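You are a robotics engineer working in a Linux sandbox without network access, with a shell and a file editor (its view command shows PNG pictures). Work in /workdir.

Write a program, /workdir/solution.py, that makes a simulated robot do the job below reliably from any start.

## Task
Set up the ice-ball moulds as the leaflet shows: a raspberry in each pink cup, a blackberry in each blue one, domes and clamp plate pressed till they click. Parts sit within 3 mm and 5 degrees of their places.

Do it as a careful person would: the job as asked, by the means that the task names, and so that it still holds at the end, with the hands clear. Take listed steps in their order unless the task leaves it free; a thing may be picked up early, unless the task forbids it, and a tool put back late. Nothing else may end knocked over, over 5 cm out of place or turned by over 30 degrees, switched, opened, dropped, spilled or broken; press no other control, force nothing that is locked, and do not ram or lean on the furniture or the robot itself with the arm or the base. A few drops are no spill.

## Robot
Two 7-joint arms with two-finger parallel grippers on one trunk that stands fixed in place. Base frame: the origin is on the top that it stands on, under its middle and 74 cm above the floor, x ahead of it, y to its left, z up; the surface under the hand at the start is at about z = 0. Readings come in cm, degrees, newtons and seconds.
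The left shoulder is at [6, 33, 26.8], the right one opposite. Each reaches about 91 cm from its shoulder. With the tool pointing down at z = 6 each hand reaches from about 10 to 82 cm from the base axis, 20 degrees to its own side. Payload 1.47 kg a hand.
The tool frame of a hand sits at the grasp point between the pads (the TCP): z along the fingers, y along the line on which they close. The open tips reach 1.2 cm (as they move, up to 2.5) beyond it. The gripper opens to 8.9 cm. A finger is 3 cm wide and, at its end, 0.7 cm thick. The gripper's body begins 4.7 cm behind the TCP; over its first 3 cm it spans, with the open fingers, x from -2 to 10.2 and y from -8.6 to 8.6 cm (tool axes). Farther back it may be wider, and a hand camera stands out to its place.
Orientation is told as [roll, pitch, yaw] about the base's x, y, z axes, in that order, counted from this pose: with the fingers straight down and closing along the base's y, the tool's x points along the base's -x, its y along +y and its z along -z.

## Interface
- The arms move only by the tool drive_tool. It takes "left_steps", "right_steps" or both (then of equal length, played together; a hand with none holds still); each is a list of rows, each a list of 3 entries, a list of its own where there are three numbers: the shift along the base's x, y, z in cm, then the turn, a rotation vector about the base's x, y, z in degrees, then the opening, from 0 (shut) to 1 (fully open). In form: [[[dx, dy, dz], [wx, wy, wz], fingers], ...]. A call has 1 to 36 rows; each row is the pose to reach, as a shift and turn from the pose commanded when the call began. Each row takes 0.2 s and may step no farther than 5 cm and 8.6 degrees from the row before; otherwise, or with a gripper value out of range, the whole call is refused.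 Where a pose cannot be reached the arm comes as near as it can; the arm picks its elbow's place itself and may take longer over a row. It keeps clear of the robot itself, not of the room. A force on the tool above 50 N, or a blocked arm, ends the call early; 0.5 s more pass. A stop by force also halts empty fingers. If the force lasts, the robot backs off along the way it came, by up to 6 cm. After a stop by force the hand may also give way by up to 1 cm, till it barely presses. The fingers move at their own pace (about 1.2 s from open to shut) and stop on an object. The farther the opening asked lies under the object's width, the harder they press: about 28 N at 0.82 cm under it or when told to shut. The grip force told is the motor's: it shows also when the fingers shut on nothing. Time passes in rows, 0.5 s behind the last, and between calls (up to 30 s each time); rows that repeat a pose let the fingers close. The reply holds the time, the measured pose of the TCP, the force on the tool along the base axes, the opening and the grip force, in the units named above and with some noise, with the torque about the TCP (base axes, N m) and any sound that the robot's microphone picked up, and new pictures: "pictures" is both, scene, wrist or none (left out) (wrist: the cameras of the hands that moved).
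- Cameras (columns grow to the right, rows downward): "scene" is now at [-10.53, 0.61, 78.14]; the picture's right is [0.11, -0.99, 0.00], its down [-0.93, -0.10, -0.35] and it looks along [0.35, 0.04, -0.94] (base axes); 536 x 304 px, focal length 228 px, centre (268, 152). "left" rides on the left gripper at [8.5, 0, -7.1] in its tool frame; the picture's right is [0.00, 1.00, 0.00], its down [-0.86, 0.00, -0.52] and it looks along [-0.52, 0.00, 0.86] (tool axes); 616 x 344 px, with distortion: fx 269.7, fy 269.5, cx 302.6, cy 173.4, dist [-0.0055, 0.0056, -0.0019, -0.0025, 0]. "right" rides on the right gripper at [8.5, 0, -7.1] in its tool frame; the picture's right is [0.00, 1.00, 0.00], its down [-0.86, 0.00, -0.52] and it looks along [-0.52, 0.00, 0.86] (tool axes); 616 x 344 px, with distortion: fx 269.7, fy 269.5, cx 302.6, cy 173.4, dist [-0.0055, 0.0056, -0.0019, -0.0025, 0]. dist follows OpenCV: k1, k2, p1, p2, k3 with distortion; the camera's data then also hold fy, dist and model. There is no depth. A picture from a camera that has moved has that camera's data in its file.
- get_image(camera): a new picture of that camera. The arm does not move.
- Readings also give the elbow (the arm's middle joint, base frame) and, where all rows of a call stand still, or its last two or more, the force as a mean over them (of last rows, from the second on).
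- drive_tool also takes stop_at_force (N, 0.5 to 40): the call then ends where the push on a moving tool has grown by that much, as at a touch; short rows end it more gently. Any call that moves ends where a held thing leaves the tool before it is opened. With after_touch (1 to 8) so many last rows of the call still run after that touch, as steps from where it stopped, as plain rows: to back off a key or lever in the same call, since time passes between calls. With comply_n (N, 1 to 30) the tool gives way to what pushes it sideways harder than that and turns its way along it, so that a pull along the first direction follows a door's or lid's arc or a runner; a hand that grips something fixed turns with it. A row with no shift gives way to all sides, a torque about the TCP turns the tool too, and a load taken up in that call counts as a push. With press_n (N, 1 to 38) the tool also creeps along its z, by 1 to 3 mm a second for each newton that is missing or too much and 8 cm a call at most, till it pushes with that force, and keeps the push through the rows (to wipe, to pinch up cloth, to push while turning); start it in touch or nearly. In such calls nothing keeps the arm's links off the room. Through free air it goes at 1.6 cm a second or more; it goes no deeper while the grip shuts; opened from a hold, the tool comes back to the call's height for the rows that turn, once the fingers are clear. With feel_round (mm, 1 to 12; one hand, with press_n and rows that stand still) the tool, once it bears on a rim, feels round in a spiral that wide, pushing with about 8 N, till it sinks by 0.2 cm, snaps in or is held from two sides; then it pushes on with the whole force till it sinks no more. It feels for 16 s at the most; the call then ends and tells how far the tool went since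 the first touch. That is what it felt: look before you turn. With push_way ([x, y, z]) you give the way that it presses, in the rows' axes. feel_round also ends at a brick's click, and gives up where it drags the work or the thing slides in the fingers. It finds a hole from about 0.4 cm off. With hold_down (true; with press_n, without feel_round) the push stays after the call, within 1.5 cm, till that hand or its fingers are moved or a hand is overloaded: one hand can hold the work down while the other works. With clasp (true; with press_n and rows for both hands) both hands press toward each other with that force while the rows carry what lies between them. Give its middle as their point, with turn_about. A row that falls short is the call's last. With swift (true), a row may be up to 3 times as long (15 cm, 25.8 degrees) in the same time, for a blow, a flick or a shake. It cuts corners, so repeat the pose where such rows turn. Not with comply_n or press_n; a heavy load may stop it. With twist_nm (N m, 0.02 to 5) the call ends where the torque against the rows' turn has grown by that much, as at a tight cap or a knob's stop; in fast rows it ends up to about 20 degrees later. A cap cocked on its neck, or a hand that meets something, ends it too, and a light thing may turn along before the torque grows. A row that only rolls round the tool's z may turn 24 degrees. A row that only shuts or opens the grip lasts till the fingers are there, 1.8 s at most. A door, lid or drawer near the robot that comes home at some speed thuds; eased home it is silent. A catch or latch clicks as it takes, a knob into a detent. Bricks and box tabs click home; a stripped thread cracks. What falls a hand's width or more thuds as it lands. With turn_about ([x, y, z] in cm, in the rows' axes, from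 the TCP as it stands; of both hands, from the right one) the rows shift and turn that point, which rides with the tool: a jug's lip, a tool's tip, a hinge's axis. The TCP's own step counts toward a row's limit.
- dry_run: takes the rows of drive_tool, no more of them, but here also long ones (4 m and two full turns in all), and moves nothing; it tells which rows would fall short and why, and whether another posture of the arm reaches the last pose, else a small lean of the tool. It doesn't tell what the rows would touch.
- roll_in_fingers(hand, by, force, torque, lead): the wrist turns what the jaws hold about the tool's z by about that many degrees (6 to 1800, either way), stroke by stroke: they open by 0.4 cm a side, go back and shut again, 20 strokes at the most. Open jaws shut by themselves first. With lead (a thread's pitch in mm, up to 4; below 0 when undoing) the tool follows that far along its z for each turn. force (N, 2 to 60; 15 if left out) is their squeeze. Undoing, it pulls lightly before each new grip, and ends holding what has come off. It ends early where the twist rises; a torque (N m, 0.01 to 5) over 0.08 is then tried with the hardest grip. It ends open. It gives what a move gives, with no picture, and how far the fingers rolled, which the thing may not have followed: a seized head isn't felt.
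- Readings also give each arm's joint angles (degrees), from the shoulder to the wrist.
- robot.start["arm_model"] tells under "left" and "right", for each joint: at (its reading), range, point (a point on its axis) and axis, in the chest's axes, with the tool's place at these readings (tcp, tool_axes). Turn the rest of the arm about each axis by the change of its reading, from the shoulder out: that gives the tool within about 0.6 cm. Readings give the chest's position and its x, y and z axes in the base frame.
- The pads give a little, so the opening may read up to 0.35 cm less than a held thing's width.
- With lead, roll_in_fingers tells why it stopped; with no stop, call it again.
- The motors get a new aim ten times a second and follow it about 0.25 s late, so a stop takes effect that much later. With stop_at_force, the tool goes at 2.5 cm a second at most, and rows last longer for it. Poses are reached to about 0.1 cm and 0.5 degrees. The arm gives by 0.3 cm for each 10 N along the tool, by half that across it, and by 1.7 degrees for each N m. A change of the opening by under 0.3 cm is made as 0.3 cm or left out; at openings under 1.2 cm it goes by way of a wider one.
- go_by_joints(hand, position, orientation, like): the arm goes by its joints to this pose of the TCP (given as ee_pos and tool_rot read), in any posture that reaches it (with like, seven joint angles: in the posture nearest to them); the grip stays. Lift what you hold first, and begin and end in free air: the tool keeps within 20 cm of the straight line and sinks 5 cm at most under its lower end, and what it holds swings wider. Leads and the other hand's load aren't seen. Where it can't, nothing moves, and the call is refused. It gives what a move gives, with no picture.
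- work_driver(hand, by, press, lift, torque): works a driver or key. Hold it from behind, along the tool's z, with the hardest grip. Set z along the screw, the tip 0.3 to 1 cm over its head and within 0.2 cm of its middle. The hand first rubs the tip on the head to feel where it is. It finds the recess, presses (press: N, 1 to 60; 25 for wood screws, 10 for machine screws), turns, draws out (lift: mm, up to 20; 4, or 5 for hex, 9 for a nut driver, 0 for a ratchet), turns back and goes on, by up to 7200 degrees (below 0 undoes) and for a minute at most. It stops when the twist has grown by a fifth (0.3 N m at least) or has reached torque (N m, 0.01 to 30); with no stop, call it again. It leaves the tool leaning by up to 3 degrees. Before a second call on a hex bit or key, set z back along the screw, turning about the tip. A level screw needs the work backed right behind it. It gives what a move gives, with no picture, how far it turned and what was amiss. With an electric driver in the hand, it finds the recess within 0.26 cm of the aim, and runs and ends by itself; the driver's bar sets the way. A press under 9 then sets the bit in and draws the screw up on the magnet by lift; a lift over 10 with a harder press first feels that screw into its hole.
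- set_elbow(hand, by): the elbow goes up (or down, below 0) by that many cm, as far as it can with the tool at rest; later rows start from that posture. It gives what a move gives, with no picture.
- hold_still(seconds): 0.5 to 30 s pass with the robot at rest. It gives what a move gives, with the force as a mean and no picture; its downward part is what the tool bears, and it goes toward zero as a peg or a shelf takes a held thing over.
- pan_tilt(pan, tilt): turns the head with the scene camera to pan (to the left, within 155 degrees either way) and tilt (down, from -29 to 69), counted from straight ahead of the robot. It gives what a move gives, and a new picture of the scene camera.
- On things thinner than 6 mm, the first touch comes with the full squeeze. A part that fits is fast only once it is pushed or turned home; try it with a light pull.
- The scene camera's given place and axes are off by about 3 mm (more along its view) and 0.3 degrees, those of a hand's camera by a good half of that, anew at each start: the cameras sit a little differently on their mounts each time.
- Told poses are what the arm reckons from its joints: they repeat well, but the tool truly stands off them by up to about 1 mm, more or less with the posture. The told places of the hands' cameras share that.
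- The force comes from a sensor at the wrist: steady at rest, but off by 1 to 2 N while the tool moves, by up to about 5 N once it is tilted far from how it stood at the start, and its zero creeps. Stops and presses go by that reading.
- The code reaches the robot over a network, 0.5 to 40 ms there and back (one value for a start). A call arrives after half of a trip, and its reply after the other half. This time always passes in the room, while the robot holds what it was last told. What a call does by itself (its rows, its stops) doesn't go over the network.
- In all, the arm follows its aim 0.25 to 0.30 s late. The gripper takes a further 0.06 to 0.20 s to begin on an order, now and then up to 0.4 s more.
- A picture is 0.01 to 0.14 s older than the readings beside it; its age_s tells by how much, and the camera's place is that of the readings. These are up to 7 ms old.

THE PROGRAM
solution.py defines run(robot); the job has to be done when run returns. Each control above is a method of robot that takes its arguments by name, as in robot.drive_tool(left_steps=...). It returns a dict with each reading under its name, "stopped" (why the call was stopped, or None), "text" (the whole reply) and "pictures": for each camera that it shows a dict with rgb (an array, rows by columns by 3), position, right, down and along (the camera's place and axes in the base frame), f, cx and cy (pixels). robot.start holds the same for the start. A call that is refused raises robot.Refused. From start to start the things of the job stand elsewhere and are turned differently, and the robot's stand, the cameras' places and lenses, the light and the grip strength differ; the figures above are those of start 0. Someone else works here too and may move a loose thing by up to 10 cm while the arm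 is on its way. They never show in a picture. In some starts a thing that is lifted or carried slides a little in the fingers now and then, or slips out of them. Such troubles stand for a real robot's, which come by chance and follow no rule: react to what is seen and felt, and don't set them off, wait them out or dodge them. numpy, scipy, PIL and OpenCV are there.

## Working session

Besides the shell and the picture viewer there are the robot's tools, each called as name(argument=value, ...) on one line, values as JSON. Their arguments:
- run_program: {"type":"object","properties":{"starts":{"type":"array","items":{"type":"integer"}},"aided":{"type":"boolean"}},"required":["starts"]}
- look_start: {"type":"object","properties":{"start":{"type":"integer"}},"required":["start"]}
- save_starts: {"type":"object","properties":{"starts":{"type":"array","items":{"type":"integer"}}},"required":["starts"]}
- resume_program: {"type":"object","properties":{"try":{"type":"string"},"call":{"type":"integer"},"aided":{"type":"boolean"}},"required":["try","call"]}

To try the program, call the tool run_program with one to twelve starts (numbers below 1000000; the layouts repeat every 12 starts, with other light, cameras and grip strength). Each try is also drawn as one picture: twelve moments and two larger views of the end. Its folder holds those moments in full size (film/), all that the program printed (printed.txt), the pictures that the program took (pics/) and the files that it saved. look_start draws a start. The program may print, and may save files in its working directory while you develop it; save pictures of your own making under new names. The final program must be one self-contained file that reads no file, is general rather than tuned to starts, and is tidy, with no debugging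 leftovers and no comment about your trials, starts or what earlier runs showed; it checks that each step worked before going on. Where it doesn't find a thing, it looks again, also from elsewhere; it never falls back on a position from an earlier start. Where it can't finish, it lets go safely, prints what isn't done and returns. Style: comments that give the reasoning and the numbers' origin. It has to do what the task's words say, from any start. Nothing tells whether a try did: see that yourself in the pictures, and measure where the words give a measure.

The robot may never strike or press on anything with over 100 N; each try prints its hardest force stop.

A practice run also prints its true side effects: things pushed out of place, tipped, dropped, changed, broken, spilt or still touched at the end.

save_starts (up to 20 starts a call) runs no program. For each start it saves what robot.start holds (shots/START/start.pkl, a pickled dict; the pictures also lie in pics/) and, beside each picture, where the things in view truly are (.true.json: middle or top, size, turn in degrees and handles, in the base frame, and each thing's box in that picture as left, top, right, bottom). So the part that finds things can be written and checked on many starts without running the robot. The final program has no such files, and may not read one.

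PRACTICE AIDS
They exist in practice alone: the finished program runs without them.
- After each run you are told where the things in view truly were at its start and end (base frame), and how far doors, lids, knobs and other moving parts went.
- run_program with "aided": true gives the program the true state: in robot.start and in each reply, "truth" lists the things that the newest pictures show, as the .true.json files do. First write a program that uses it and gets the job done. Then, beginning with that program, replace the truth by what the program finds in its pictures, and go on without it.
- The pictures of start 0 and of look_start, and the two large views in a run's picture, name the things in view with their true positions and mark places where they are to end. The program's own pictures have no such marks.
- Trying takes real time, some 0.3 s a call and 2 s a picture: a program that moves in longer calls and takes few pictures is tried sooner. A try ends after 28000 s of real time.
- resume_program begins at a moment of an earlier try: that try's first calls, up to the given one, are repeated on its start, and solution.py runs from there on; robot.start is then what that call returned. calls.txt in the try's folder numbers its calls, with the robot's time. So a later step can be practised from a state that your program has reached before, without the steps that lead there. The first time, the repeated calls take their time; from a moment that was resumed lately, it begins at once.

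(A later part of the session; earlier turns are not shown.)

```bash
cd /workdir; sed -n 24,60p runs/013_start2/printed.txt; grep -n "grip" runs/006_start2/printed.txt | head
```

```text
23 2.6 1 1.92 (1.2, 2.61) (1.3, 2.01, 2.1, '') (1.0, 2.01, 2.2, '') 
24 3.7 1 1.92 (1.3, 3.69) (1.4, 2.01, 3.4, '') (0.9, 2.01, 2.5, '') 
25 3.7 4 1.92 (1.4, 3.69) (1.9, 2.01, 2.9, '') (1.0, 2.01, 2.8, '') 
26 2.6 4 1.92 (1.1, 2.55) (1.6, 2.01, 2.8, '') (0.9, 2.01, 2.3, '') 
27 2.6 1 1.92 (1.2, 2.55) (0.9, 2.01, 2.2, '') (1.0, 2.01, 2.5, '') 
28 3.7 1 1.92 (1.3, 3.69) (1.2, 2.01, 2.8, '') (0.9, 2.01, 2.7, '') 
29 3.7 4 1.92 (1.4, 3.69) (1.9, 2.01, 3.1, '') (1.0, 2.01, 2.7, '') 
30 2.6 4 1.92 (1.3, 2.55) (1.6, 2.01, 2.9, '') (0.9, 2.01, 2.2, '') 
31 2.6 1 1.92 (1.2, 2.55) (0.9, 2.01, 2.6, '') (1.0, 2.01, 2.4, '') 
32 3.7 1 1.92 (1.4, 3.69) (1.1, 2.01, 3.1, '') (0.9, 2.01, 2.7, '') 
33 3.7 4 1.92 (1.4, 3.69) (2.1, 2.19, 1.2, 'stopped in row 4 (left hand): the held thing ') (0.9, 1.95, 0.1, '') <<<<<
34 2.6 4 1.92 (1.2, 2.55) (1.5, 1.95, 0.0, '') (1.0, 1.95, 0.1, '') <<<<<
35 2.6 1 1.87 (1.1, 2.55) (1.2, 1.83, 0.0, '') (0.9, 1.83, 0.1, '') <<<<<
36 3.7 1 1.82 (1.6, 3.63) (1.1, 1.83, 0.1, '') (1.0, 1.83, 0.0, '') <<<<<
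37 3.7 4 1.77 (1.3, 3.63) (1.8, 1.8, 0.9, '') (0.9, 1.8, 1.8, '') <<<<<
38 2.6 4 1.77 (1.2, 2.61) (1.5, 1.83, 0.1, '') (1.0, 1.83, 0.4, '') <<<<<
39 2.6 1 1.72 (1.3, 2.64) (1.0, 1.8, 1.7, '') (0.9, 1.8, 2.3, '') 
40 3.7 1 1.72 (1.4, 3.69) (1.1, 1.77, 2.0, '') (1.0, 1.77, 1.5, '') 
41 3.7 4 1.72 (1.3, 3.63) (1.8, 1.8, 0.2, '') (0.9, 1.8, 0.9, '') <<<<<
42 2.6 4 1.67 (1.2, 2.61) (1.7, 1.77, 2.0, '') (1.0, 1.77, 2.3, '') 
43 2.6 1 1.67 (1.3, 2.55) (1.2, 1.77, 2.6, '') (1.0, 1.77, 2.0, '') 
44 3.7 1 1.67 (1.3, 3.75) (1.4, 1.77, 2.3, '') (0.9, 1.77, 1.9, '') 
45 3.7 4 1.67 (1.4, 3.72) (1.7, 1.77, 2.8, '') (1.0, 1.77, 2.7, '') 
46 2.6 4 1.67 (1.1, 2.64) (1.8, 1.77, 2.4, '') (0.9, 1.77, 2.3, '') 
47 2.6 1 1.67 (1.4, 2.64) (0.9, 1.77, 2.9, '') (1.0, 1.77, 2.9, '') 
48 3.7 1 1.67 (1.3, 3.72) (1.2, 1.77, 2.8, '') (0.9, 1.77, 2.3, '') 
49 3.7 4 1.67 (1.4, 3.72) (1.7, 1.77, 2.2, '') (1.0, 1.77, 2.8, '') 
50 2.6 4 1.67 (1.1, 2.64) (1.8, 1.77, 2.9, '') (0.9, 1.77, 2.7, '') 
51 2.6 1 1.67 (1.4, 2.64) (1.1, 1.77, 2.6, '') (1.0, 1.77, 3.1, '') 
52 3.7 1 1.67 (1.3, 3.72) (1.2, 1.77, 2.3, '') (0.9, 1.77, 2.8, '') 
53 3.7 4 1.67 (1.4, 3.72) (1.7, 1.77, 2.6, '') (1.0, 1.77, 2.6, '') 
54 2.6 4 1.67 (1.3, 2.64) (1.6, 1.77, 2.5, '') (0.9, 1.77, 2.0, '') 
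55 2.6 1 1.67 (1.4, 2.64) (1.1, 1.77, 2.9, '') (1.0, 1.77, 3.1, '') 
56 3.7 1 1.67 (1.3, 3.72) (1.2, 1.77, 2.3, '') (0.9, 1.77, 3.0, '') 
57 3.7 4 1.67 (1.4, 3.72) (1.8, 1.77, 2.3, '') (0.9, 1.77, 2.6, '') 
58 2.6 4 1.67 (1.3, 2.64) (1.8, 1.77, 2.6, '') (1.0, 1.77, 2.1, '') 
59 2.6 1 1.67 (1.1, 2.64) (1.1, 1.77, 2.5, '') (1.0, 1.77, 2.7, '') 
4:grip cup t 8.0 [20.26, 22.56, 12.69] [-0.1, -0.1, -30.8] F [-0.3, -0.1, 0.0] w 0.0 22.4  
13:grip cup t 24.0 [36.39, 30.93, 3.52] [0.0, -0.1, -40.3] F [0.1, 0.2, 0.6] w 5.76 27.0  
24:grip cup t 38.8 [42.26, 17.76, 3.55] [0.1, -0.3, -40.3] F [-0.1, 0.3, 0.9] w 5.76 27.0  
94:grip dome t 142.8 [27.68, -8.97, 5.45] [0.0, -0.1, 0.0] F [0.0, 0.1, 0.4] w 2.19 27.5  
113:grip dome t 170.1 [29.61, -23.44, 5.41] [0.1, -0.1, 0.1] F [0.1, 0.0, 0.1] w 0.0 23.1  
132:grip dome t 197.7 [39.19, -3.58, 9.9] [0.0, -0.4, 0.0] F [0.0, -0.2, 1.3] w 0.96 28.1 stopped in row 1 (right hand): the held thing left the tool; the commanded pose is now the measured one ['stops so far: 1, the hardest at 82 N', 'stopped in row 1 (right hand): the held thing left the tool; the commanded pose is now the measured one']
151:grip plate t 224.2 [34.34, -39.76, 3.68] [-0.2, -0.1, 26.1] F [0.2, 0.0, 0.5] w 2.79 28.0  ['stops so far: 1, the hardest at 82 N']
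```

```bash
cd /workdir; cat > solution.py <<'E'
import numpy as np
def run(robot):
    T=[robot.start['time_s']]
    def g(w,n=1,dz=0,**k):
        r=robot.drive_tool(left_steps=[[[0,0,dz],[0,0,0],w/8.88]]*n,**k)
        dt=r['time_s']-T[0]; T[0]=r['time_s']; return round(dt,1),r['left_gripper_width'],r['left_finger_force'],(r['stopped'] or '')[:45],r['left_ee_pos'][2],r['left_ft_force'][2]
    ask=1.92
    for dz,N in ((0.3,150),(-0.3,0),(-0.1,12),(-0.1,12),(-0.1,12)):
        print('MOVE',dz,g(3.7,3,dz))
        for k in range(N):
            o,n=[(3.7,4),(2.6,4)][k%2]
            a=g(o,2); b=g(ask,n)
            odd=b[3] or b[2]>5 or b[2]<1.2
            print(k,o,n,f'{ask:.2f}',a[1],a[5],b,'<<<<<' if odd else '')
            if b[2]<1.2 and not b[3]: ask-=0.08
    print('end')
E
```

```text
(no output)
```

resume_program(try="010_start2", call=118, aided=true)

```text
start 2: the program ran to its end; ended at 771 s after 377 calls; force stops 0; side effects: im berry2 is still touched; picture: runs/014_start2/film.png
truly, at the start (base frame, cm): white mould tray middle [23.9, 5.4, 3.5], turned -96.0 degrees; pink mould cup middle [17.5, 21.4, 1.8], turned 161.0 degrees; large raspberry middle [29.7, 45.4, 1.6], turned -68.0 degrees; pink mould cup middle [36.4, 30.9, 1.8], turned -80.0 degrees; large raspberry middle [31.6, 40.6, 1.6], turned -18.0 degrees; blue mould cup middle [20.7, 42.2, 1.8], turned -20.0 degrees; large blackberry middle [36.4, 42.5, 1.6], turned 32.0 degrees; blue mould cup middle [42.3, 17.8, 1.8], turned -123.0 degrees; large blackberry middle [34.5, 47.3, 1.6], turned 82.0 degrees; frosted dome middle [27.7, -8.9, 2.3], turned -86.0 degrees; frosted dome middle [29.6, -23.5, 2.3], turned 72.0 degrees; frosted dome middle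 [40.6, -20.1, 2.3], turned -94.0 degrees; frosted dome middle [38.9, -4.0, 2.3], turned -178.0 degrees; teal clamp plate middle [34.3, -39.7, 1.7], turned 116.0 degrees; leaflet middle [61.8, 14.8, 13.3], turned -102.0 degrees; square berry dish middle [33.0, 43.9, 0.5], turned -68.0 degrees
truly, at the end (base frame, cm): white mould tray middle [23.9, 5.4, 3.5], turned -96.0 degrees; pink mould cup middle [20.0, 10.2, 2.2], turned -10.0 degrees; large raspberry middle [29.7, 45.1, 1.6], turned -67.0 degrees; pink mould cup middle [27.7, 0.8, 2.2], turned -130.0 degrees; large raspberry middle [31.5, 40.5, 1.5], turned -7.0 degrees; blue mould cup middle [19.2, 1.6, 2.2], turned 169.0 degrees; large blackberry middle [36.5, 42.3, 1.6], turned 33.0 degrees; blue mould cup middle [28.7, 9.2, 2.2], turned -70.0 degrees; large blackberry middle [34.5, 47.1, 1.6], turned 83.0 degrees; frosted dome middle [27.7, -8.9, 2.3], turned -86.0 degrees; frosted dome middle [29.6, -23.5, 2.3], turned 72.0 degrees; frosted dome middle [40.6, -20.1, 2.3], turned -94.0 degrees; frosted dome middle [38.9, -4.0, 2.3], turned -178.0 degrees; teal clamp plate middle [34.3, -39.7, 1.7], turned 116.0 degrees; square berry dish middle [33.1, 43.7, 0.5], turned -67.0 degrees; leaflet middle [61.8, 14.8, 13.3], turned -102.0 degrees
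.8, 2.1, '', 4.19, -1.0) 
146 3.7 4 1.68 3.69 -1.0 (1.8, 1.8, 3.4, '', 4.19, -1.0) 
147 2.6 4 1.68 2.61 -0.8 (2.0, 1.8, 2.5, '', 4.2, -0.9) 
148 3.7 4 1.68 3.69 -0.7 (1.8, 1.8, 2.7, '', 4.19, -0.5) 
149 2.6 4 1.68 2.61 -0.7 (1.6, 1.8, 2.5, '', 4.18, -0.8) 
MOVE -0.3 (1.1, 3.69, 0.0, '', 3.96, -0.8)
MOVE -0.1 (1.2, 3.69, 0.0, '', 3.82, -0.5)
0 3.7 4 1.68 3.69 -0.6 (1.7, 1.83, 3.4, '', 3.82, -0.5) 
1 2.6 4 1.68 2.61 -0.7 (1.7, 1.83, 3.2, '', 3.81, -0.7) 
2 3.7 4 1.68 3.72 -0.8 (2.2, 1.83, 4.3, '', 3.8, -0.6) 
3 2.6 4 1.68 2.61 -0.8 (1.7, 1.83, 3.7, '', 3.8, -0.7) 
4 3.7 4 1.68 3.72 -0.9 (1.7, 1.83, 3.4, '', 3.79, -0.7) 
5 2.6 4 1.68 2.64 -0.5 (1.5, 1.83, 4.4, '', 3.78, -0.7) 
6 3.7 4 1.68 3.69 -0.7 (1.7, 1.83, 3.5, '', 3.77, -0.6) 
7 2.6 4 1.68 2.61 -0.5 (1.5, 1.83, 3.1, '', 3.86, -0.6) 
8 3.7 4 1.68 3.72 -0.6 (1.7, 1.83, 4.3, '', 3.85, -0.6) 
9 2.6 4 1.68 2.61 -0.6 (1.7, 1.83, 3.4, '', 3.84, -0.7) 
10 3.7 4 1.68 3.72 -0.6 (1.7, 1.83, 2.3, '', 3.83, -0.5) 
11 2.6 4 1.68 2.61 -0.6 (1.8, 1.83, 2.7, '', 3.82, -0.7) 
MOVE -0.1 (1.1, 3.72, 0.0, '', 3.7, -0.5)
0 3.7 4 1.68 3.72 -0.6 (1.7, 1.89, 2.9, '', 3.7, -0.7) 
1 2.6 4 1.68 2.64 -0.7 (1.5, 1.83, 5.0, '', 3.69, -0.4) 
2 3.7 4 1.68 3.72 -0.4 (1.7, 1.89, 3.9, '', 3.69, -0.7) 
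3 2.6 4 1.68 2.64 -0.7 (1.5, 1.83, 4.7, '', 3.68, -0.7) 
4 3.7 4 1.68 3.72 -0.7 (1.7, 1.89, 3.9, '', 3.67, -0.7) 
5 2.6 4 1.68 2.64 -0.7 (1.5, 1.83, 4.6, '', 3.65, -0.7) 
6 3.7 4 1.68 3.72 -0.6 (1.7, 1.89, 3.4, '', 3.67, -0.8) 
7 2.6 4 1.68 2.64 -0.9 (1.7, 1.83, 4.9, '', 3.66, -0.6) 
8 3.7 4 1.68 3.72 -0.8 (1.7, 1.89, 3.3, '', 3.66, -0.8) 
9 2.6 4 1.68 2.64 -0.8 (1.7, 1.83, 4.8, '', 3.75, 1.2) 
10 3.7 4 1.68 3.72 -0.7 (2.2, 1.83, 3.9, '', 3.72, -0.6) 
11 2.6 4 1.68 2.64 -0.7 (1.6, 1.83, 5.5, '', 3.71, -0.8) <<<<<
MOVE -0.1 (1.1, 3.72, 0.0, '', 3.59, -0.7)
0 3.7 4 1.68 3.72 -0.5 (1.9, 1.89, 4.0, '', 3.59, -0.6) 
1 2.6 4 1.68 2.64 -0.5 (1.7, 1.83, 4.7, '', 3.58, -0.6) 
2 3.7 4 1.68 3.72 -0.7 (1.7, 1.89, 4.5, '', 3.57, -0.6) 
3 2.6 4 1.68 2.64 -0.9 (1.9, 1.89, 5.8, '', 3.56, -0.8) <<<<<
4 3.7 4 1.68 3.72 -0.6 (1.9, 1.89, 3.6, '', 3.57, -0.5) 
5 2.6 4 1.68 2.64 -0.8 (1.7, 1.83, 5.1, '', 3.56, -0.6) <<<<<
6 3.7 4 1.68 3.72 -0.5 (1.7, 1.89, 3.6, '', 3.6, -0.3) 
7 2.6 4 1.68 2.64 -0.8 (1.7, 1.83, 4.2, '', 3.59, -0.9) 
8 3.7 4 1.68 3.72 -0.7 (1.9, 1.89, 2.8, '', 3.58, -0.8) 
9 2.6 4 1.68 2.64 -0.9 (1.7, 1.83, 5.0, '', 3.57, -0.6) 
10 3.7 4 1.68 3.72 -0.8 (1.7, 1.89, 3.3, '', 3.56, -0.8) 
11 2.6 4 1.68 2.64 -0.8 (1.6, 1.83, 4.5, '', 3.65, -1.0) 
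end
```

```bash
cd /workdir
head -24 runs/014_start2/printed.txt; grep -n '<<<' runs/014_start2/printed.txt
```

```text
MOVE 0.3 (1.2, 3.72, 0.1, '', 4.17, -0.1)
0 3.7 4 1.92 3.72 -0.1 (1.7, 2.04, 2.0, '', 4.16, -0.2) 
1 2.6 4 1.92 2.61 -0.2 (1.7, 2.01, 2.8, '', 4.15, -0.3) 
2 3.7 4 1.92 3.69 -0.1 (1.7, 2.01, 2.4, '', 4.14, -0.3) 
3 2.6 4 1.92 2.55 -0.2 (1.5, 2.01, 2.6, '', 4.13, -0.1) 
4 3.7 4 1.92 3.69 -0.2 (1.8, 2.01, 2.5, '', 4.13, -0.2) 
5 2.6 4 1.92 2.55 -0.4 (1.8, 2.01, 3.3, '', 4.12, -0.3) 
6 3.7 4 1.92 3.69 -0.4 (1.8, 2.01, 2.9, '', 4.11, -0.2) 
7 2.6 4 1.92 2.55 -0.3 (1.6, 2.01, 2.3, '', 4.2, -0.2) 
8 3.7 4 1.92 3.69 -0.4 (1.8, 2.01, 2.9, '', 4.19, -0.5) 
9 2.6 4 1.92 2.55 -0.2 (1.9, 2.67, 1.4, 'stopped in row 4 (left hand): the held thing ', 4.2, -0.1) <<<<<
10 3.7 4 1.92 3.72 -0.2 (1.7, 1.92, 0.1, '', 4.19, -0.3) <<<<<
11 2.6 4 1.84 2.64 -0.4 (1.5, 1.89, 0.5, '', 4.19, -0.2) <<<<<
12 3.7 4 1.76 3.63 -0.3 (1.7, 1.83, 2.1, '', 4.18, -0.2) 
13 2.6 4 1.76 2.64 -0.2 (1.7, 1.83, 2.6, '', 4.17, -0.2) 
14 3.7 4 1.76 3.72 -0.2 (1.7, 1.83, 2.6, '', 4.16, -0.4) 
15 2.6 4 1.76 2.61 -0.4 (1.7, 1.83, 2.8, '', 4.15, -0.6) 
16 3.7 4 1.76 3.72 -0.4 (1.9, 1.83, 1.5, '', 4.28, 0.0) 
17 2.6 4 1.76 2.64 -0.1 (1.7, 1.83, 2.6, '', 4.27, -0.3) 
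18 3.7 4 1.76 3.72 -0.1 (1.7, 1.8, 3.1, '', 4.26, -0.4) 
19 2.6 4 1.76 2.61 -0.1 (1.8, 1.83, 1.1, '', 4.26, -0.3) <<<<<
20 3.7 4 1.68 3.72 -0.3 (1.8, 1.8, 3.5, '', 4.25, -0.2) 
21 2.6 4 1.68 2.55 -0.1 (1.7, 1.8, 3.1, '', 4.24, -0.2) 
22 3.7 4 1.68 3.69 -0.2 (1.7, 1.8, 3.2, '', 4.23, 0.0) 
11:9 2.6 4 1.92 2.55 -0.2 (1.9, 2.67, 1.4, 'stopped in row 4 (left hand): the held thing ', 4.2, -0.1) <<<<<
12:10 3.7 4 1.92 3.72 -0.2 (1.7, 1.92, 0.1, '', 4.19, -0.3) <<<<<
13:11 2.6 4 1.84 2.64 -0.4 (1.5, 1.89, 0.5, '', 4.19, -0.2) <<<<<
21:19 2.6 4 1.76 2.61 -0.1 (1.8, 1.83, 1.1, '', 4.26, -0.3) <<<<<
178:11 2.6 4 1.68 2.64 -0.7 (1.6, 1.83, 5.5, '', 3.71, -0.8) <<<<<
183:3 2.6 4 1.68 2.64 -0.9 (1.9, 1.89, 5.8, '', 3.56, -0.8) <<<<<
185:5 2.6 4 1.68 2.64 -0.8 (1.7, 1.83, 5.1, '', 3.56, -0.6) <<<<<
```

```bash
cd /workdir; cat > dev/x_berry.py <<'E'
import numpy as np
def run(robot):
    T=[robot.start['time_s']]
    h=min(('left','right'),key=lambda h:robot.start[h+'_ee_pos'][2])
    def g(w,n=1,**k):
        r=getattr(robot,'drive_tool')(**{h+'_steps':[[[0,0,0],[0,0,0],w/8.88]]*n},**k)
        dt=r['time_s']-T[0]; T[0]=r['time_s']
        if k:
            p=np.array(r[h+'_ee_pos']); t=min(r['truth'],key=lambda t:np.linalg.norm(p[:2]-t['centre'][:2])+9*('berry' not in t['name'] or 'dish' in t['name'])); print('   truth',t['name'],t['centre'],t['size'],t['yaw'],t['tilt'])
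        return round(dt,1),r[h+'_gripper_width'],r[h+'_finger_force'],(r['stopped'] or '')[:45]
    ask=2.22; g(3.7,pictures='wrist'); out=[]
    for k in range(CYCLES):
        a=g(2.9,1); b=g(ask,ROWS)
        if ROWS==1: b2=g(ask,2); b=(b[0],b2[1],b2[2],b[3] or b2[3])
        out.append(f'{ask:.2f}/{b[1]}/{b[2]}')
        if b[3] or b[2]>7:
            print('ANOMALY cycle',k,a,b); g(ask,pictures='wrist'); break
        if b[2]<TARGET-0.4: ask-=0.03
    print(' '.join(out[:14]),'...',' '.join(out[-6:]),len(out)); g(3.7,pictures='wrist')
E
(cat dev/x_berry.py; echo "CYCLES,ROWS,TARGET=110,4,1.0") > solution.py
```

```text
(no output)
```

resume_program(try="010_start2", call=118, aided=true)

```text
start 2: the program ran to its end; ended at 241 s after 29 calls; force stops 0; side effects: none; picture: runs/015_start2/film.png
truly, at the start (base frame, cm): white mould tray middle [23.9, 5.4, 3.5], turned -96.0 degrees; pink mould cup middle [17.5, 21.4, 1.8], turned 161.0 degrees; large raspberry middle [29.7, 45.4, 1.6], turned -68.0 degrees; pink mould cup middle [36.4, 30.9, 1.8], turned -80.0 degrees; large raspberry middle [31.6, 40.6, 1.6], turned -18.0 degrees; blue mould cup middle [20.7, 42.2, 1.8], turned -20.0 degrees; large blackberry middle [36.4, 42.5, 1.6], turned 32.0 degrees; blue mould cup middle [42.3, 17.8, 1.8], turned -123.0 degrees; large blackberry middle [34.5, 47.3, 1.6], turned 82.0 degrees; frosted dome middle [27.7, -8.9, 2.3], turned -86.0 degrees; frosted dome middle [29.6, -23.5, 2.3], turned 72.0 degrees; frosted dome middle [40.6, -20.1, 2.3], turned -94.0 degrees; frosted dome middle [38.9, -4.0, 2.3], turned -178.0 degrees; teal clamp plate middle [34.3, -39.7, 1.7], turned 116.0 degrees; leaflet middle [61.8, 14.8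, 13.3], turned -102.0 degrees; square berry dish middle [33.0, 43.9, 0.5], turned -68.0 degrees
truly, at the end (base frame, cm): white mould tray middle [23.9, 5.4, 3.5], turned -96.0 degrees; pink mould cup middle [20.0, 10.2, 2.2], turned -10.0 degrees; large raspberry middle [29.7, 45.4, 1.6], turned -68.0 degrees; pink mould cup middle [27.7, 0.8, 2.2], turned -130.0 degrees; large raspberry middle [31.6, 40.6, 1.6], turned -17.0 degrees; blue mould cup middle [19.2, 1.6, 2.2], turned 169.0 degrees; large blackberry middle [36.4, 42.5, 1.6], turned 32.0 degrees; blue mould cup middle [28.7, 9.2, 2.2], turned -70.0 degrees; large blackberry middle [34.5, 47.3, 1.6], turned 82.0 degrees; frosted dome middle [27.7, -8.9, 2.3], turned -86.0 degrees; frosted dome middle [29.6, -23.5, 2.3], turned 72.0 degrees; frosted dome middle [40.6, -20.1, 2.3], turned -94.0 degrees; frosted dome middle [38.9, -4.0, 2.3], turned -178.0 degrees; teal clamp plate middle [34.3, -39.7, 1.7], turned 116.0 degrees; square berry dish middle [33.0, 43.9, 0.5], turned -68.0 degrees; leaflet middle [61.8, 14.8, 13.3], turned -102.0 degrees
   truth large raspberry [31.6, 40.6, 1.6] [2.2, 2.2, 2.3] -18.0 0
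ANOMALY cycle 12 (1.2, 2.91, 0.1, '') (2.1, 2.16, 1.7, 'stopped in row 4 (left hand): the held thing ')
   truth large raspberry [31.6, 40.6, 1.6] [2.2, 2.2, 2.3] -17.0 0
2.22/2.25/0.0 2.19/2.25/0.1 2.16/2.13/0.0 2.13/2.13/0.0 2.10/2.13/0.0 2.07/2.07/0.6 2.07/2.07/0.4 2.04/2.13/0.2 2.01/2.07/1.5 2.01/2.07/0.5 1.98/2.07/1.1 1.98/2.04/2.5 1.98/2.16/1.7 ... 2.04/2.13/0.2 2.01/2.07/1.5 2.01/2.07/0.5 1.98/2.07/1.1 1.98/2.04/2.5 1.98/2.16/1.7 13
   truth large raspberry [31.6, 40.6, 1.6] [2.2, 2.2, 2.3] -17.0 0
```

resume_program(try="010_start2", call=130, aided=true)

```text
start 2: the program ran to its end; ended at 284 s after 47 calls; force stops 0; side effects: im berry2 broken; picture: runs/016_start2/film.png
truly, at the start (base frame, cm): white mould tray middle [23.9, 5.4, 3.5], turned -96.0 degrees; pink mould cup middle [17.5, 21.4, 1.8], turned 161.0 degrees; large raspberry middle [29.7, 45.4, 1.6], turned -68.0 degrees; pink mould cup middle [36.4, 30.9, 1.8], turned -80.0 degrees; large raspberry middle [31.6, 40.6, 1.6], turned -18.0 degrees; blue mould cup middle [20.7, 42.2, 1.8], turned -20.0 degrees; large blackberry middle [36.4, 42.5, 1.6], turned 32.0 degrees; blue mould cup middle [42.3, 17.8, 1.8], turned -123.0 degrees; large blackberry middle [34.5, 47.3, 1.6], turned 82.0 degrees; frosted dome middle [27.7, -8.9, 2.3], turned -86.0 degrees; frosted dome middle [29.6, -23.5, 2.3], turned 72.0 degrees; frosted dome middle [40.6, -20.1, 2.3], turned -94.0 degrees; frosted dome middle [38.9, -4.0, 2.3], turned -178.0 degrees; teal clamp plate middle [34.3, -39.7, 1.7], turned 116.0 degrees; leaflet middle [61.8, 14.8, 13.3], turned -102.0 degrees; square berry dish middle [33.0, 43.9, 0.5], turned -68.0 degrees
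truly, at the end (base frame, cm): white mould tray middle [23.9, 5.4, 3.5], turned -96.0 degrees; pink mould cup middle [20.0, 10.2, 2.2], turned -10.0 degrees; large raspberry middle [29.6, 45.4, 1.6], turned -70.0 degrees; pink mould cup middle [27.7, 0.8, 2.2], turned -130.0 degrees; large raspberry middle [31.6, 40.7, 1.6], turned -13.0 degrees; blue mould cup middle [19.2, 1.6, 2.2], turned 169.0 degrees; large blackberry middle [36.4, 42.5, 1.6], turned 32.0 degrees; blue mould cup middle [28.7, 9.2, 2.2], turned -70.0 degrees; large blackberry middle [34.5, 47.3, 1.6], turned 82.0 degrees; frosted dome middle [27.7, -8.9, 2.3], turned -86.0 degrees; frosted dome middle [29.6, -23.5, 2.3], turned 72.0 degrees; frosted dome middle [40.6, -20.1, 2.3], turned -94.0 degrees; frosted dome middle [38.9, -4.0, 2.3], turned -178.0 degrees; teal clamp plate middle [34.3, -39.7, 1.7], turned 116.0 degrees; square berry dish middle [33.0, 43.9, 0.5], turned -68.0 degrees; leaflet middle [61.8, 14.8, 13.3], turned -102.0 degrees
   truth large raspberry [29.7, 45.4, 1.6] [2.2, 2.2, 2.3] -68.0 0
ANOMALY cycle 21 (1.2, 2.97, 0.0, '') (1.8, 2.28, 1.2, 'stopped in row 4 (left hand): the held thing ')
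   truth large raspberry [29.6, 45.4, 1.6] [2.2, 2.2, 2.3] -70.0 0
2.22/2.25/0.0 2.19/2.25/0.1 2.16/2.16/0.4 2.13/2.16/0.2 2.10/2.13/1.4 2.10/2.13/0.3 2.07/2.13/1.9 2.07/2.13/0.7 2.07/2.13/1.6 2.07/2.13/0.4 2.04/2.13/1.4 2.04/2.13/0.8 2.04/2.13/2.1 2.04/2.13/1.1 ... 2.01/2.13/2.4 2.01/2.07/2.0 2.01/2.07/1.8 2.01/2.07/3.0 2.01/2.07/2.3 2.01/2.28/1.2 22
   truth large raspberry [29.6, 45.4, 1.6] [2.2, 2.2, 2.3] -70.0 0
```

```bash
cd /workdir; cat > solution.py <<'E'
import numpy as np
def run(robot):
    T=[robot.start['time_s']]; h='left'
    def o(r):
        dt=r['time_s']-T[0]; T[0]=r['time_s']
        return round(dt,1),r[h+'_gripper_width'],r[h+'_finger_force'],(r['stopped'] or '')[:45]
    def g(w,n=1,**k): return o(robot.drive_tool(**{h+'_steps':[[[0,0,0],[0,0,0],w/8.88]]*n},**k))
    def odd(b): return b[3] or b[2]>6 or b[2]<1
    ask=1.92
    print('A hold_still',g(ask))
    L=[o(robot.hold_still(seconds=1)) for k in range(60)]; print([b for b in L if odd(b)],L[-1])
    print('B still rows')
    L=[g(ask,20) for k in range(20)]; print([b for b in L if odd(b)],L[-1])
    print('C single-row cycles with hold_still')
    for k in range(100):
        g(2.9); a=g(ask); b=o(robot.hold_still(seconds=1.5))
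        if odd(a) or odd(b): print(k,a,b)
    print(a,b)
    print('D 4-row cycles')
    for k in range(60):
        g(2.9); a=g(ask,4)
        if odd(a): print(k,a); break
    g(3.7)
E
```

```text
(no output)
```

resume_program(try="010_start2", call=118, aided=true)

```text
start 2: the program ran to its end; ended at 809 s after 384 calls; force stops 0; side effects: im berry2 broken; picture: runs/017_start2/film.png
truly, at the start (base frame, cm): white mould tray middle [23.9, 5.4, 3.5], turned -96.0 degrees; pink mould cup middle [17.5, 21.4, 1.8], turned 161.0 degrees; large raspberry middle [29.7, 45.4, 1.6], turned -68.0 degrees; pink mould cup middle [36.4, 30.9, 1.8], turned -80.0 degrees; large raspberry middle [31.6, 40.6, 1.6], turned -18.0 degrees; blue mould cup middle [20.7, 42.2, 1.8], turned -20.0 degrees; large blackberry middle [36.4, 42.5, 1.6], turned 32.0 degrees; blue mould cup middle [42.3, 17.8, 1.8], turned -123.0 degrees; large blackberry middle [34.5, 47.3, 1.6], turned 82.0 degrees; frosted dome middle [27.7, -8.9, 2.3], turned -86.0 degrees; frosted dome middle [29.6, -23.5, 2.3], turned 72.0 degrees; frosted dome middle [40.6, -20.1, 2.3], turned -94.0 degrees; frosted dome middle [38.9, -4.0, 2.3], turned -178.0 degrees; teal clamp plate middle [34.3, -39.7, 1.7], turned 116.0 degrees; leaflet middle [61.8, 14.8, 13.3], turned -102.0 degrees; square berry dish middle [33.0, 43.9, 0.5], turned -68.0 degrees
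truly, at the end (base frame, cm): white mould tray middle [23.9, 5.4, 3.5], turned -96.0 degrees; pink mould cup middle [20.0, 10.2, 2.2], turned -10.0 degrees; large raspberry middle [29.7, 45.4, 1.6], turned -68.0 degrees; pink mould cup middle [27.7, 0.8, 2.2], turned -130.0 degrees; large raspberry middle [31.6, 40.6, 1.6], turned -9.0 degrees; blue mould cup middle [19.2, 1.6, 2.2], turned 169.0 degrees; large blackberry middle [36.4, 42.5, 1.6], turned 32.0 degrees; blue mould cup middle [28.7, 9.2, 2.2], turned -70.0 degrees; large blackberry middle [34.5, 47.3, 1.6], turned 82.0 degrees; frosted dome middle [27.7, -8.9, 2.3], turned -86.0 degrees; frosted dome middle [29.6, -23.5, 2.3], turned 72.0 degrees; frosted dome middle [40.6, -20.1, 2.3], turned -94.0 degrees; frosted dome middle [38.9, -4.0, 2.3], turned -178.0 degrees; teal clamp plate middle [34.3, -39.7, 1.7], turned 116.0 degrees; square berry dish middle [33.0, 43.9, 0.5], turned -68.0 degrees; leaflet middle [61.8, 14.8, 13.3], turned -102.0 degrees
.92, 0.0, '') (2.0, 1.92, 0.1, '')
47 (1.0, 1.92, 0.0, '') (2.0, 1.92, 0.1, '')
48 (0.9, 1.92, 0.0, '') (2.0, 1.92, 0.1, '')
49 (1.2, 1.92, 0.0, '') (2.0, 1.92, 0.0, '')
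50 (1.2, 1.92, 0.1, '') (2.0, 1.92, 0.0, '')
51 (0.9, 1.92, 0.2, '') (2.0, 1.92, 0.1, '')
52 (1.2, 1.92, 0.0, '') (2.0, 1.92, 0.1, '')
53 (1.0, 1.92, 0.0, '') (2.0, 1.92, 0.0, '')
54 (0.9, 1.92, 0.1, '') (2.0, 1.92, 0.1, '')
55 (1.1, 1.92, 0.0, '') (2.1, 1.92, 0.1, '')
56 (1.0, 1.92, 0.1, '') (2.0, 1.92, 0.1, '')
57 (1.1, 1.92, 0.1, '') (2.0, 1.92, 0.1, '')
58 (1.2, 1.92, 0.0, '') (2.0, 1.92, 0.0, '')
59 (1.2, 1.92, 0.1, '') (2.0, 1.92, 0.0, '')
60 (0.9, 1.92, 0.0, '') (2.1, 1.92, 0.1, '')
61 (1.2, 1.92, 0.0, '') (2.0, 1.92, 0.1, '')
62 (1.2, 1.92, 0.1, '') (2.0, 1.92, 0.1, '')
63 (0.9, 1.92, 0.0, '') (2.0, 1.92, 0.1, '')
64 (1.1, 1.92, 0.1, '') (2.1, 1.92, 0.0, '')
65 (1.2, 1.92, 0.0, '') (2.0, 1.92, 0.1, '')
66 (0.9, 1.92, 0.1, '') (2.1, 1.92, 0.0, '')
67 (1.3, 1.92, 0.1, '') (2.1, 1.92, 0.1, '')
68 (1.0, 1.92, 0.1, '') (2.0, 1.92, 0.0, '')
69 (0.9, 1.92, 0.0, '') (2.0, 1.92, 0.0, '')
70 (1.1, 1.92, 0.1, '') (2.1, 1.92, 0.0, '')
71 (1.2, 1.92, 0.0, '') (2.0, 1.92, 0.1, '')
72 (0.9, 1.92, 0.1, '') (2.1, 1.92, 0.1, '')
73 (1.1, 1.92, 0.1, '') (2.1, 1.92, 0.1, '')
74 (1.2, 1.92, 0.0, '') (2.0, 1.92, 0.1, '')
75 (0.9, 1.92, 0.0, '') (2.0, 1.92, 0.1, '')
76 (1.2, 1.92, 0.1, '') (2.0, 1.92, 0.0, '')
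77 (1.0, 1.92, 0.0, '') (2.0, 1.92, 0.1, '')
78 (0.9, 1.92, 0.1, '') (2.1, 1.92, 0.1, '')
79 (1.2, 1.92, 0.0, '') (2.0, 1.92, 0.0, '')
80 (1.0, 1.92, 0.1, '') (2.0, 1.92, 0.0, '')
81 (1.1, 1.92, 0.0, '') (2.1, 1.92, 0.0, '')
82 (1.2, 1.92, 0.0, '') (2.0, 1.92, 0.1, '')
83 (0.9, 1.92, 0.0, '') (2.0, 1.92, 0.0, '')
84 (0.9, 1.92, 0.1, '') (2.1, 1.92, 0.0, '')
85 (1.2, 1.92, 0.2, '') (2.0, 1.92, 0.1, '')
86 (1.1, 1.92, 0.0, '') (2.0, 1.92, 0.0, '')
87 (1.1, 1.92, 0.0, '') (2.1, 1.92, 0.0, '')
88 (1.2, 1.92, 0.1, '') (2.0, 1.92, 0.0, '')
89 (1.2, 1.92, 0.0, '') (2.0, 1.92, 0.0, '')
90 (0.9, 1.92, 0.0, '') (2.1, 1.92, 0.0, '')
91 (1.2, 1.92, 0.1, '') (2.0, 1.92, 0.0, '')
92 (1.0, 1.92, 0.1, '') (2.0, 1.92, 0.0, '')
93 (1.1, 1.92, 0.1, '') (2.1, 1.92, 0.1, '')
94 (1.4, 1.92, 0.1, '') (2.0, 1.92, 0.0, '')
95 (1.1, 1.92, 0.0, '') (2.0, 1.92, 0.1, '')
96 (1.1, 1.92, 0.0, '') (2.1, 1.92, 0.0, '')
97 (1.0, 1.92, 0.0, '') (2.0, 1.92, 0.1, '')
98 (1.2, 1.92, 0.1, '') (2.0, 1.92, 0.1, '')
99 (1.1, 1.92, 0.0, '') (2.1, 1.92, 0.0, '')
(1.1, 1.92, 0.0, '') (2.1, 1.92, 0.0, '')
D 4-row cycles
0 (1.6, 1.92, 0.0, '')
```

```bash
cd /workdir; head -12 runs/017_start2/printed.txt | cut -c1-600
```

```text
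A hold_still (1.2, 2.04, 2.4, '')
[] (1.6, 2.04, 2.4, '')
B still rows
[] (4.6, 2.04, 2.6, '')
C single-row cycles with hold_still
15 (0.9, 1.92, 11.7, '') (2.1, 1.92, 0.1, '')
16 (1.2, 1.92, 0.1, '') (2.0, 1.92, 0.1, '')
17 (1.2, 1.92, 0.1, '') (2.0, 1.92, 0.0, '')
18 (0.9, 1.92, 0.1, '') (2.1, 1.92, 0.0, '')
19 (1.0, 1.92, 0.1, '') (2.0, 1.92, 0.0, '')
20 (1.0, 1.92, 0.0, '') (2.0, 1.92, 0.1, '')
21 (1.1, 1.92, 0.0, '') (2.1, 1.92, 0.1, '')
```

```bash
cd /workdir
cat > solution.py <<'E'
import numpy as np, collections
def run(robot):
    T=[robot.start['time_s']]
    h=min(('left','right'),key=lambda h:robot.start[h+'_ee_pos'][2])
    def o(r):
        dt=r['time_s']-T[0]; T[0]=r['time_s']
        return round(dt,1),r[h+'_gripper_width'],r[h+'_finger_force'],(r['stopped'] or '')[:45]
    def g(w,n=1,**k): return o(robot.drive_tool(**{h+'_steps':[[[0,0,0],[0,0,0],w/8.88]]*n},**k))
    plan={202:((2.04,150),(1.82,60)),262:((2.0,90),)}[min((202,262),key=lambda t:abs(t-T[0]))]
    for ask,N in plan:
        L=[]
        for k in range(N):
            g(2.9); a=g(ask,4); L.append(a)
            if a[3] or a[2]>7: print('ANOMALY',ask,k,a,g(ask,3)); break
        print(ask,len(L),collections.Counter(a[1] for a in L),np.percentile([a[2] for a in L],[0,10,50,90,100]))
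    g(3.7)
E
```

```text
(no output)
```

resume_program(try="010_start2", call=118)

```text
start 2: the program ran to its end; ended at 772 s after 421 calls; force stops 0; side effects: none; picture: runs/018_start2/film.png
truly, at the start (base frame, cm): white mould tray middle [23.9, 5.4, 3.5], turned -96.0 degrees; pink mould cup middle [17.5, 21.4, 1.8], turned 161.0 degrees; large raspberry middle [29.7, 45.4, 1.6], turned -68.0 degrees; pink mould cup middle [36.4, 30.9, 1.8], turned -80.0 degrees; large raspberry middle [31.6, 40.6, 1.6], turned -18.0 degrees; blue mould cup middle [20.7, 42.2, 1.8], turned -20.0 degrees; large blackberry middle [36.4, 42.5, 1.6], turned 32.0 degrees; blue mould cup middle [42.3, 17.8, 1.8], turned -123.0 degrees; large blackberry middle [34.5, 47.3, 1.6], turned 82.0 degrees; frosted dome middle [27.7, -8.9, 2.3], turned -86.0 degrees; frosted dome middle [29.6, -23.5, 2.3], turned 72.0 degrees; frosted dome middle [40.6, -20.1, 2.3], turned -94.0 degrees; frosted dome middle [38.9, -4.0, 2.3], turned -178.0 degrees; teal clamp plate middle [34.3, -39.7, 1.7], turned 116.0 degrees; leaflet middle [61.8, 14.8, 13.3], turned -102.0 degrees; square berry dish middle [33.0, 43.9, 0.5], turned -68.0 degrees
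truly, at the end (base frame, cm): white mould tray middle [23.9, 5.4, 3.5], turned -96.0 degrees; pink mould cup middle [20.0, 10.2, 2.2], turned -10.0 degrees; large raspberry middle [29.7, 45.4, 1.6], turned -68.0 degrees; pink mould cup middle [27.7, 0.8, 2.2], turned -130.0 degrees; large raspberry middle [31.3, 40.5, 1.6], turned -8.0 degrees; blue mould cup middle [19.2, 1.6, 2.2], turned 169.0 degrees; large blackberry middle [36.4, 42.5, 1.6], turned 32.0 degrees; blue mould cup middle [28.7, 9.2, 2.2], turned -70.0 degrees; large blackberry middle [34.5, 47.3, 1.6], turned 82.0 degrees; frosted dome middle [27.7, -8.9, 2.3], turned -86.0 degrees; frosted dome middle [29.6, -23.5, 2.3], turned 72.0 degrees; frosted dome middle [40.6, -20.1, 2.3], turned -94.0 degrees; frosted dome middle [38.9, -4.0, 2.3], turned -178.0 degrees; teal clamp plate middle [34.3, -39.7, 1.7], turned 116.0 degrees; square berry dish middle [33.0, 43.9, 0.5], turned -68.0 degrees; leaflet middle [61.8, 14.8, 13.3], turned -102.0 degrees
2.04 150 Counter({2.07: 147, 2.13: 3}) [0.  0.  0.1 0.6 1.9]
1.82 60 Counter({1.95: 60}) [2.1  2.29 2.8  3.11 3.9 ]
```

resume_program(try="010_start2", call=154)

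```text
start 2: the program ran to its end; ended at 451 s after 140 calls; force stops 0; side effects: im berry2 broken; picture: runs/019_start2/film.png
truly, at the start (base frame, cm): white mould tray middle [23.9, 5.4, 3.5], turned -96.0 degrees; pink mould cup middle [17.5, 21.4, 1.8], turned 161.0 degrees; large raspberry middle [29.7, 45.4, 1.6], turned -68.0 degrees; pink mould cup middle [36.4, 30.9, 1.8], turned -80.0 degrees; large raspberry middle [31.6, 40.6, 1.6], turned -18.0 degrees; blue mould cup middle [20.7, 42.2, 1.8], turned -20.0 degrees; large blackberry middle [36.4, 42.5, 1.6], turned 32.0 degrees; blue mould cup middle [42.3, 17.8, 1.8], turned -123.0 degrees; large blackberry middle [34.5, 47.3, 1.6], turned 82.0 degrees; frosted dome middle [27.7, -8.9, 2.3], turned -86.0 degrees; frosted dome middle [29.6, -23.5, 2.3], turned 72.0 degrees; frosted dome middle [40.6, -20.1, 2.3], turned -94.0 degrees; frosted dome middle [38.9, -4.0, 2.3], turned -178.0 degrees; teal clamp plate middle [34.3, -39.7, 1.7], turned 116.0 degrees; leaflet middle [61.8, 14.8, 13.3], turned -102.0 degrees; square berry dish middle [33.0, 43.9, 0.5], turned -68.0 degrees
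truly, at the end (base frame, cm): white mould tray middle [23.9, 5.4, 3.5], turned -96.0 degrees; pink mould cup middle [20.0, 10.2, 2.2], turned -10.0 degrees; pink mould cup middle [27.7, 0.8, 2.2], turned -131.0 degrees; large raspberry middle [31.6, 40.7, 1.6], turned -13.0 degrees; blue mould cup middle [19.2, 1.6, 2.2], turned 169.0 degrees; large blackberry middle [36.4, 42.5, 1.6], turned 32.0 degrees; blue mould cup middle [28.7, 9.2, 2.2], turned -70.0 degrees; large blackberry middle [34.4, 47.3, 1.6], turned 74.0 degrees; frosted dome middle [27.7, -8.9, 2.3], turned -86.0 degrees; frosted dome middle [29.6, -23.5, 2.3], turned 72.0 degrees; frosted dome middle [40.6, -20.1, 2.3], turned -94.0 degrees; frosted dome middle [38.9, -4.0, 2.3], turned -178.0 degrees; teal clamp plate middle [34.3, -39.7, 1.7], turned 116.0 degrees; square berry dish middle [33.0, 43.9, 0.5], turned -68.0 degrees; leaflet middle [61.8, 14.8, 13.3], turned -102.0 degrees
ANOMALY 2.0 68 (1.8, 2.85, 0.3, 'stopped in row 4 (left hand): the held thing ') (1.2, 2.04, 0.1, '')
2.0 69 Counter({2.07: 36, 2.13: 32, 2.85: 1}) [0.3  2.4  2.8  3.12 3.5 ]
```

```bash
cd /workdir
cat > dev/x_berry.py <<'E'
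import numpy as np, collections
def run(robot):
    T=[robot.start['time_s']]
    h=min(('left','right'),key=lambda h:robot.start[h+'_ee_pos'][2])
    from scipy.spatial.transform import Rotation as R
    z=R.from_euler('xyz',robot.start[h+'_tool_rot'],degrees=True).apply([0,0,1])
    def o(r):
        dt=r['time_s']-T[0]; T[0]=r['time_s']
        return round(dt,1),r[h+'_gripper_width'],r[h+'_finger_force'],(r['stopped'] or '')[:45]
    def g(w,n=1): return o(robot.drive_tool(**{h+'_steps':[[[0,0,0],[0,0,0],w/8.88]]*n}))
    def turn(a): robot.drive_tool(**{h+'_steps':[[[0,0,0],(z*a*k/6).tolist(),2.9/8.88] for k in range(1,7)]})
    yaw=0; out=[]; n=0
    for k in range(N):
        g(2.9); new=(k*17.3)%45-22.5; turn(new-yaw); yaw=new
        for ask in ASKS:
            a=g(ask,4); n+=a[2]>0.35
            if a[3] or a[2]>7: print('ANOMALY',k,round(yaw),ask,a,g(ask,3)); break
            if a[2]>=0.7 or ask==ASKS[-1]: break
            g(2.7)
        out.append(f'{ask:.2f}/{a[2]}')
    print(n,'contacts',' '.join(out))
    g(3.7)
E
(cat dev/x_berry.py; echo "N,ASKS=120,np.arange(2.16,1.7,-0.05)") > solution.py
```

```text
(no output)
```

resume_program(try="010_start2", call=154)

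```text
start 2: the program ran to its end; ended at 1225 s after 699 calls; force stops 0; side effects: im berry2 broken; picture: runs/020_start2/film.png
truly, at the start (base frame, cm): white mould tray middle [23.9, 5.4, 3.5], turned -96.0 degrees; pink mould cup middle [17.5, 21.4, 1.8], turned 161.0 degrees; large raspberry middle [29.7, 45.4, 1.6], turned -68.0 degrees; pink mould cup middle [36.4, 30.9, 1.8], turned -80.0 degrees; large raspberry middle [31.6, 40.6, 1.6], turned -18.0 degrees; blue mould cup middle [20.7, 42.2, 1.8], turned -20.0 degrees; large blackberry middle [36.4, 42.5, 1.6], turned 32.0 degrees; blue mould cup middle [42.3, 17.8, 1.8], turned -123.0 degrees; large blackberry middle [34.5, 47.3, 1.6], turned 82.0 degrees; frosted dome middle [27.7, -8.9, 2.3], turned -86.0 degrees; frosted dome middle [29.6, -23.5, 2.3], turned 72.0 degrees; frosted dome middle [40.6, -20.1, 2.3], turned -94.0 degrees; frosted dome middle [38.9, -4.0, 2.3], turned -178.0 degrees; teal clamp plate middle [34.3, -39.7, 1.7], turned 116.0 degrees; leaflet middle [61.8, 14.8, 13.3], turned -102.0 degrees; square berry dish middle [33.0, 43.9, 0.5], turned -68.0 degrees
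truly, at the end (base frame, cm): white mould tray middle [23.9, 5.4, 3.5], turned -96.0 degrees; pink mould cup middle [20.0, 10.2, 2.2], turned -10.0 degrees; pink mould cup middle [27.7, 0.8, 2.2], turned -131.0 degrees; large raspberry middle [31.6, 40.7, 1.6], turned -13.0 degrees; blue mould cup middle [19.2, 1.6, 2.2], turned 169.0 degrees; large blackberry middle [36.4, 42.5, 1.6], turned 32.0 degrees; blue mould cup middle [28.7, 9.2, 2.2], turned -70.0 degrees; large blackberry middle [34.4, 47.1, 1.6], turned 85.0 degrees; frosted dome middle [27.7, -8.9, 2.3], turned -86.0 degrees; frosted dome middle [29.6, -23.5, 2.3], turned 72.0 degrees; frosted dome middle [40.6, -20.1, 2.3], turned -94.0 degrees; frosted dome middle [38.9, -4.0, 2.3], turned -178.0 degrees; teal clamp plate middle [34.3, -39.7, 1.7], turned 116.0 degrees; square berry dish middle [33.0, 43.9, 0.5], turned -68.0 degrees; leaflet middle [61.8, 14.8, 13.3], turned -102.0 degrees
151 contacts 2.11/0.7 2.11/2.1 2.01/1.4 2.06/1.0 2.16/0.7 2.06/1.1 2.11/1.3 2.06/0.9 2.06/1.8 2.11/1.5 1.96/1.0 2.11/1.0 2.06/1.3 2.06/0.9 2.11/1.5 2.06/1.3 2.11/1.1 2.06/1.3 2.06/1.4 2.11/1.4 2.06/1.3 2.11/1.5 2.16/1.2 2.01/1.0 2.11/0.8 2.11/1.2 2.06/0.7 2.16/1.0 2.01/1.1 2.16/0.9 2.11/1.2 2.06/0.9 2.11/2.0 2.06/1.1 2.11/0.8 2.16/0.7 2.01/0.9 2.11/1.6 2.06/1.2 2.16/0.7 2.16/1.4 2.11/1.0 2.11/1.2 2.06/0.9 2.01/2.3 2.16/1.3 2.11/0.7 2.11/0.8 2.16/0.9 2.01/1.5 2.16/0.9 2.06/1.0 2.01/1.5 2.11/1.8 2.06/1.4 2.11/1.1 2.16/0.9 2.01/1.0 2.16/0.9 2.06/1.1 2.11/0.7 2.16/1.3 2.01/1.1 2.16/1.3 2.11/1.3 2.06/1.0 2.11/1.6 2.01/1.4 2.16/0.8 2.16/0.7 2.01/0.8 2.16/0.9 2.11/0.9 2.06/1.4 2.11/1.0 2.06/0.7 2.11/1.3 2.06/1.1 2.06/1.2 2.16/0.7 2.06/0.7 2.11/1.4 2.11/1.3 1.96/1.3 2.16/1.3 2.06/1.1 2.11/1.2 2.16/1.1 2.11/0.8 2.11/0.8 2.16/0.7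 2.01/1.8 2.11/1.4 2.01/2.2 2.11/1.2 2.16/0.8 2.01/1.0 2.11/2.0 2.01/2.4 2.06/0.7 2.16/1.2 2.01/1.2 2.11/0.9 2.11/1.9 2.06/1.7 2.11/1.2 2.06/1.3 2.11/1.2 2.16/0.7 2.01/0.7 2.11/1.3 2.06/1.6 2.06/1.2 2.11/1.5 2.01/1.5 2.16/1.3 2.11/0.8 2.06/1.2 2.11/1.4 2.06/1.0
```

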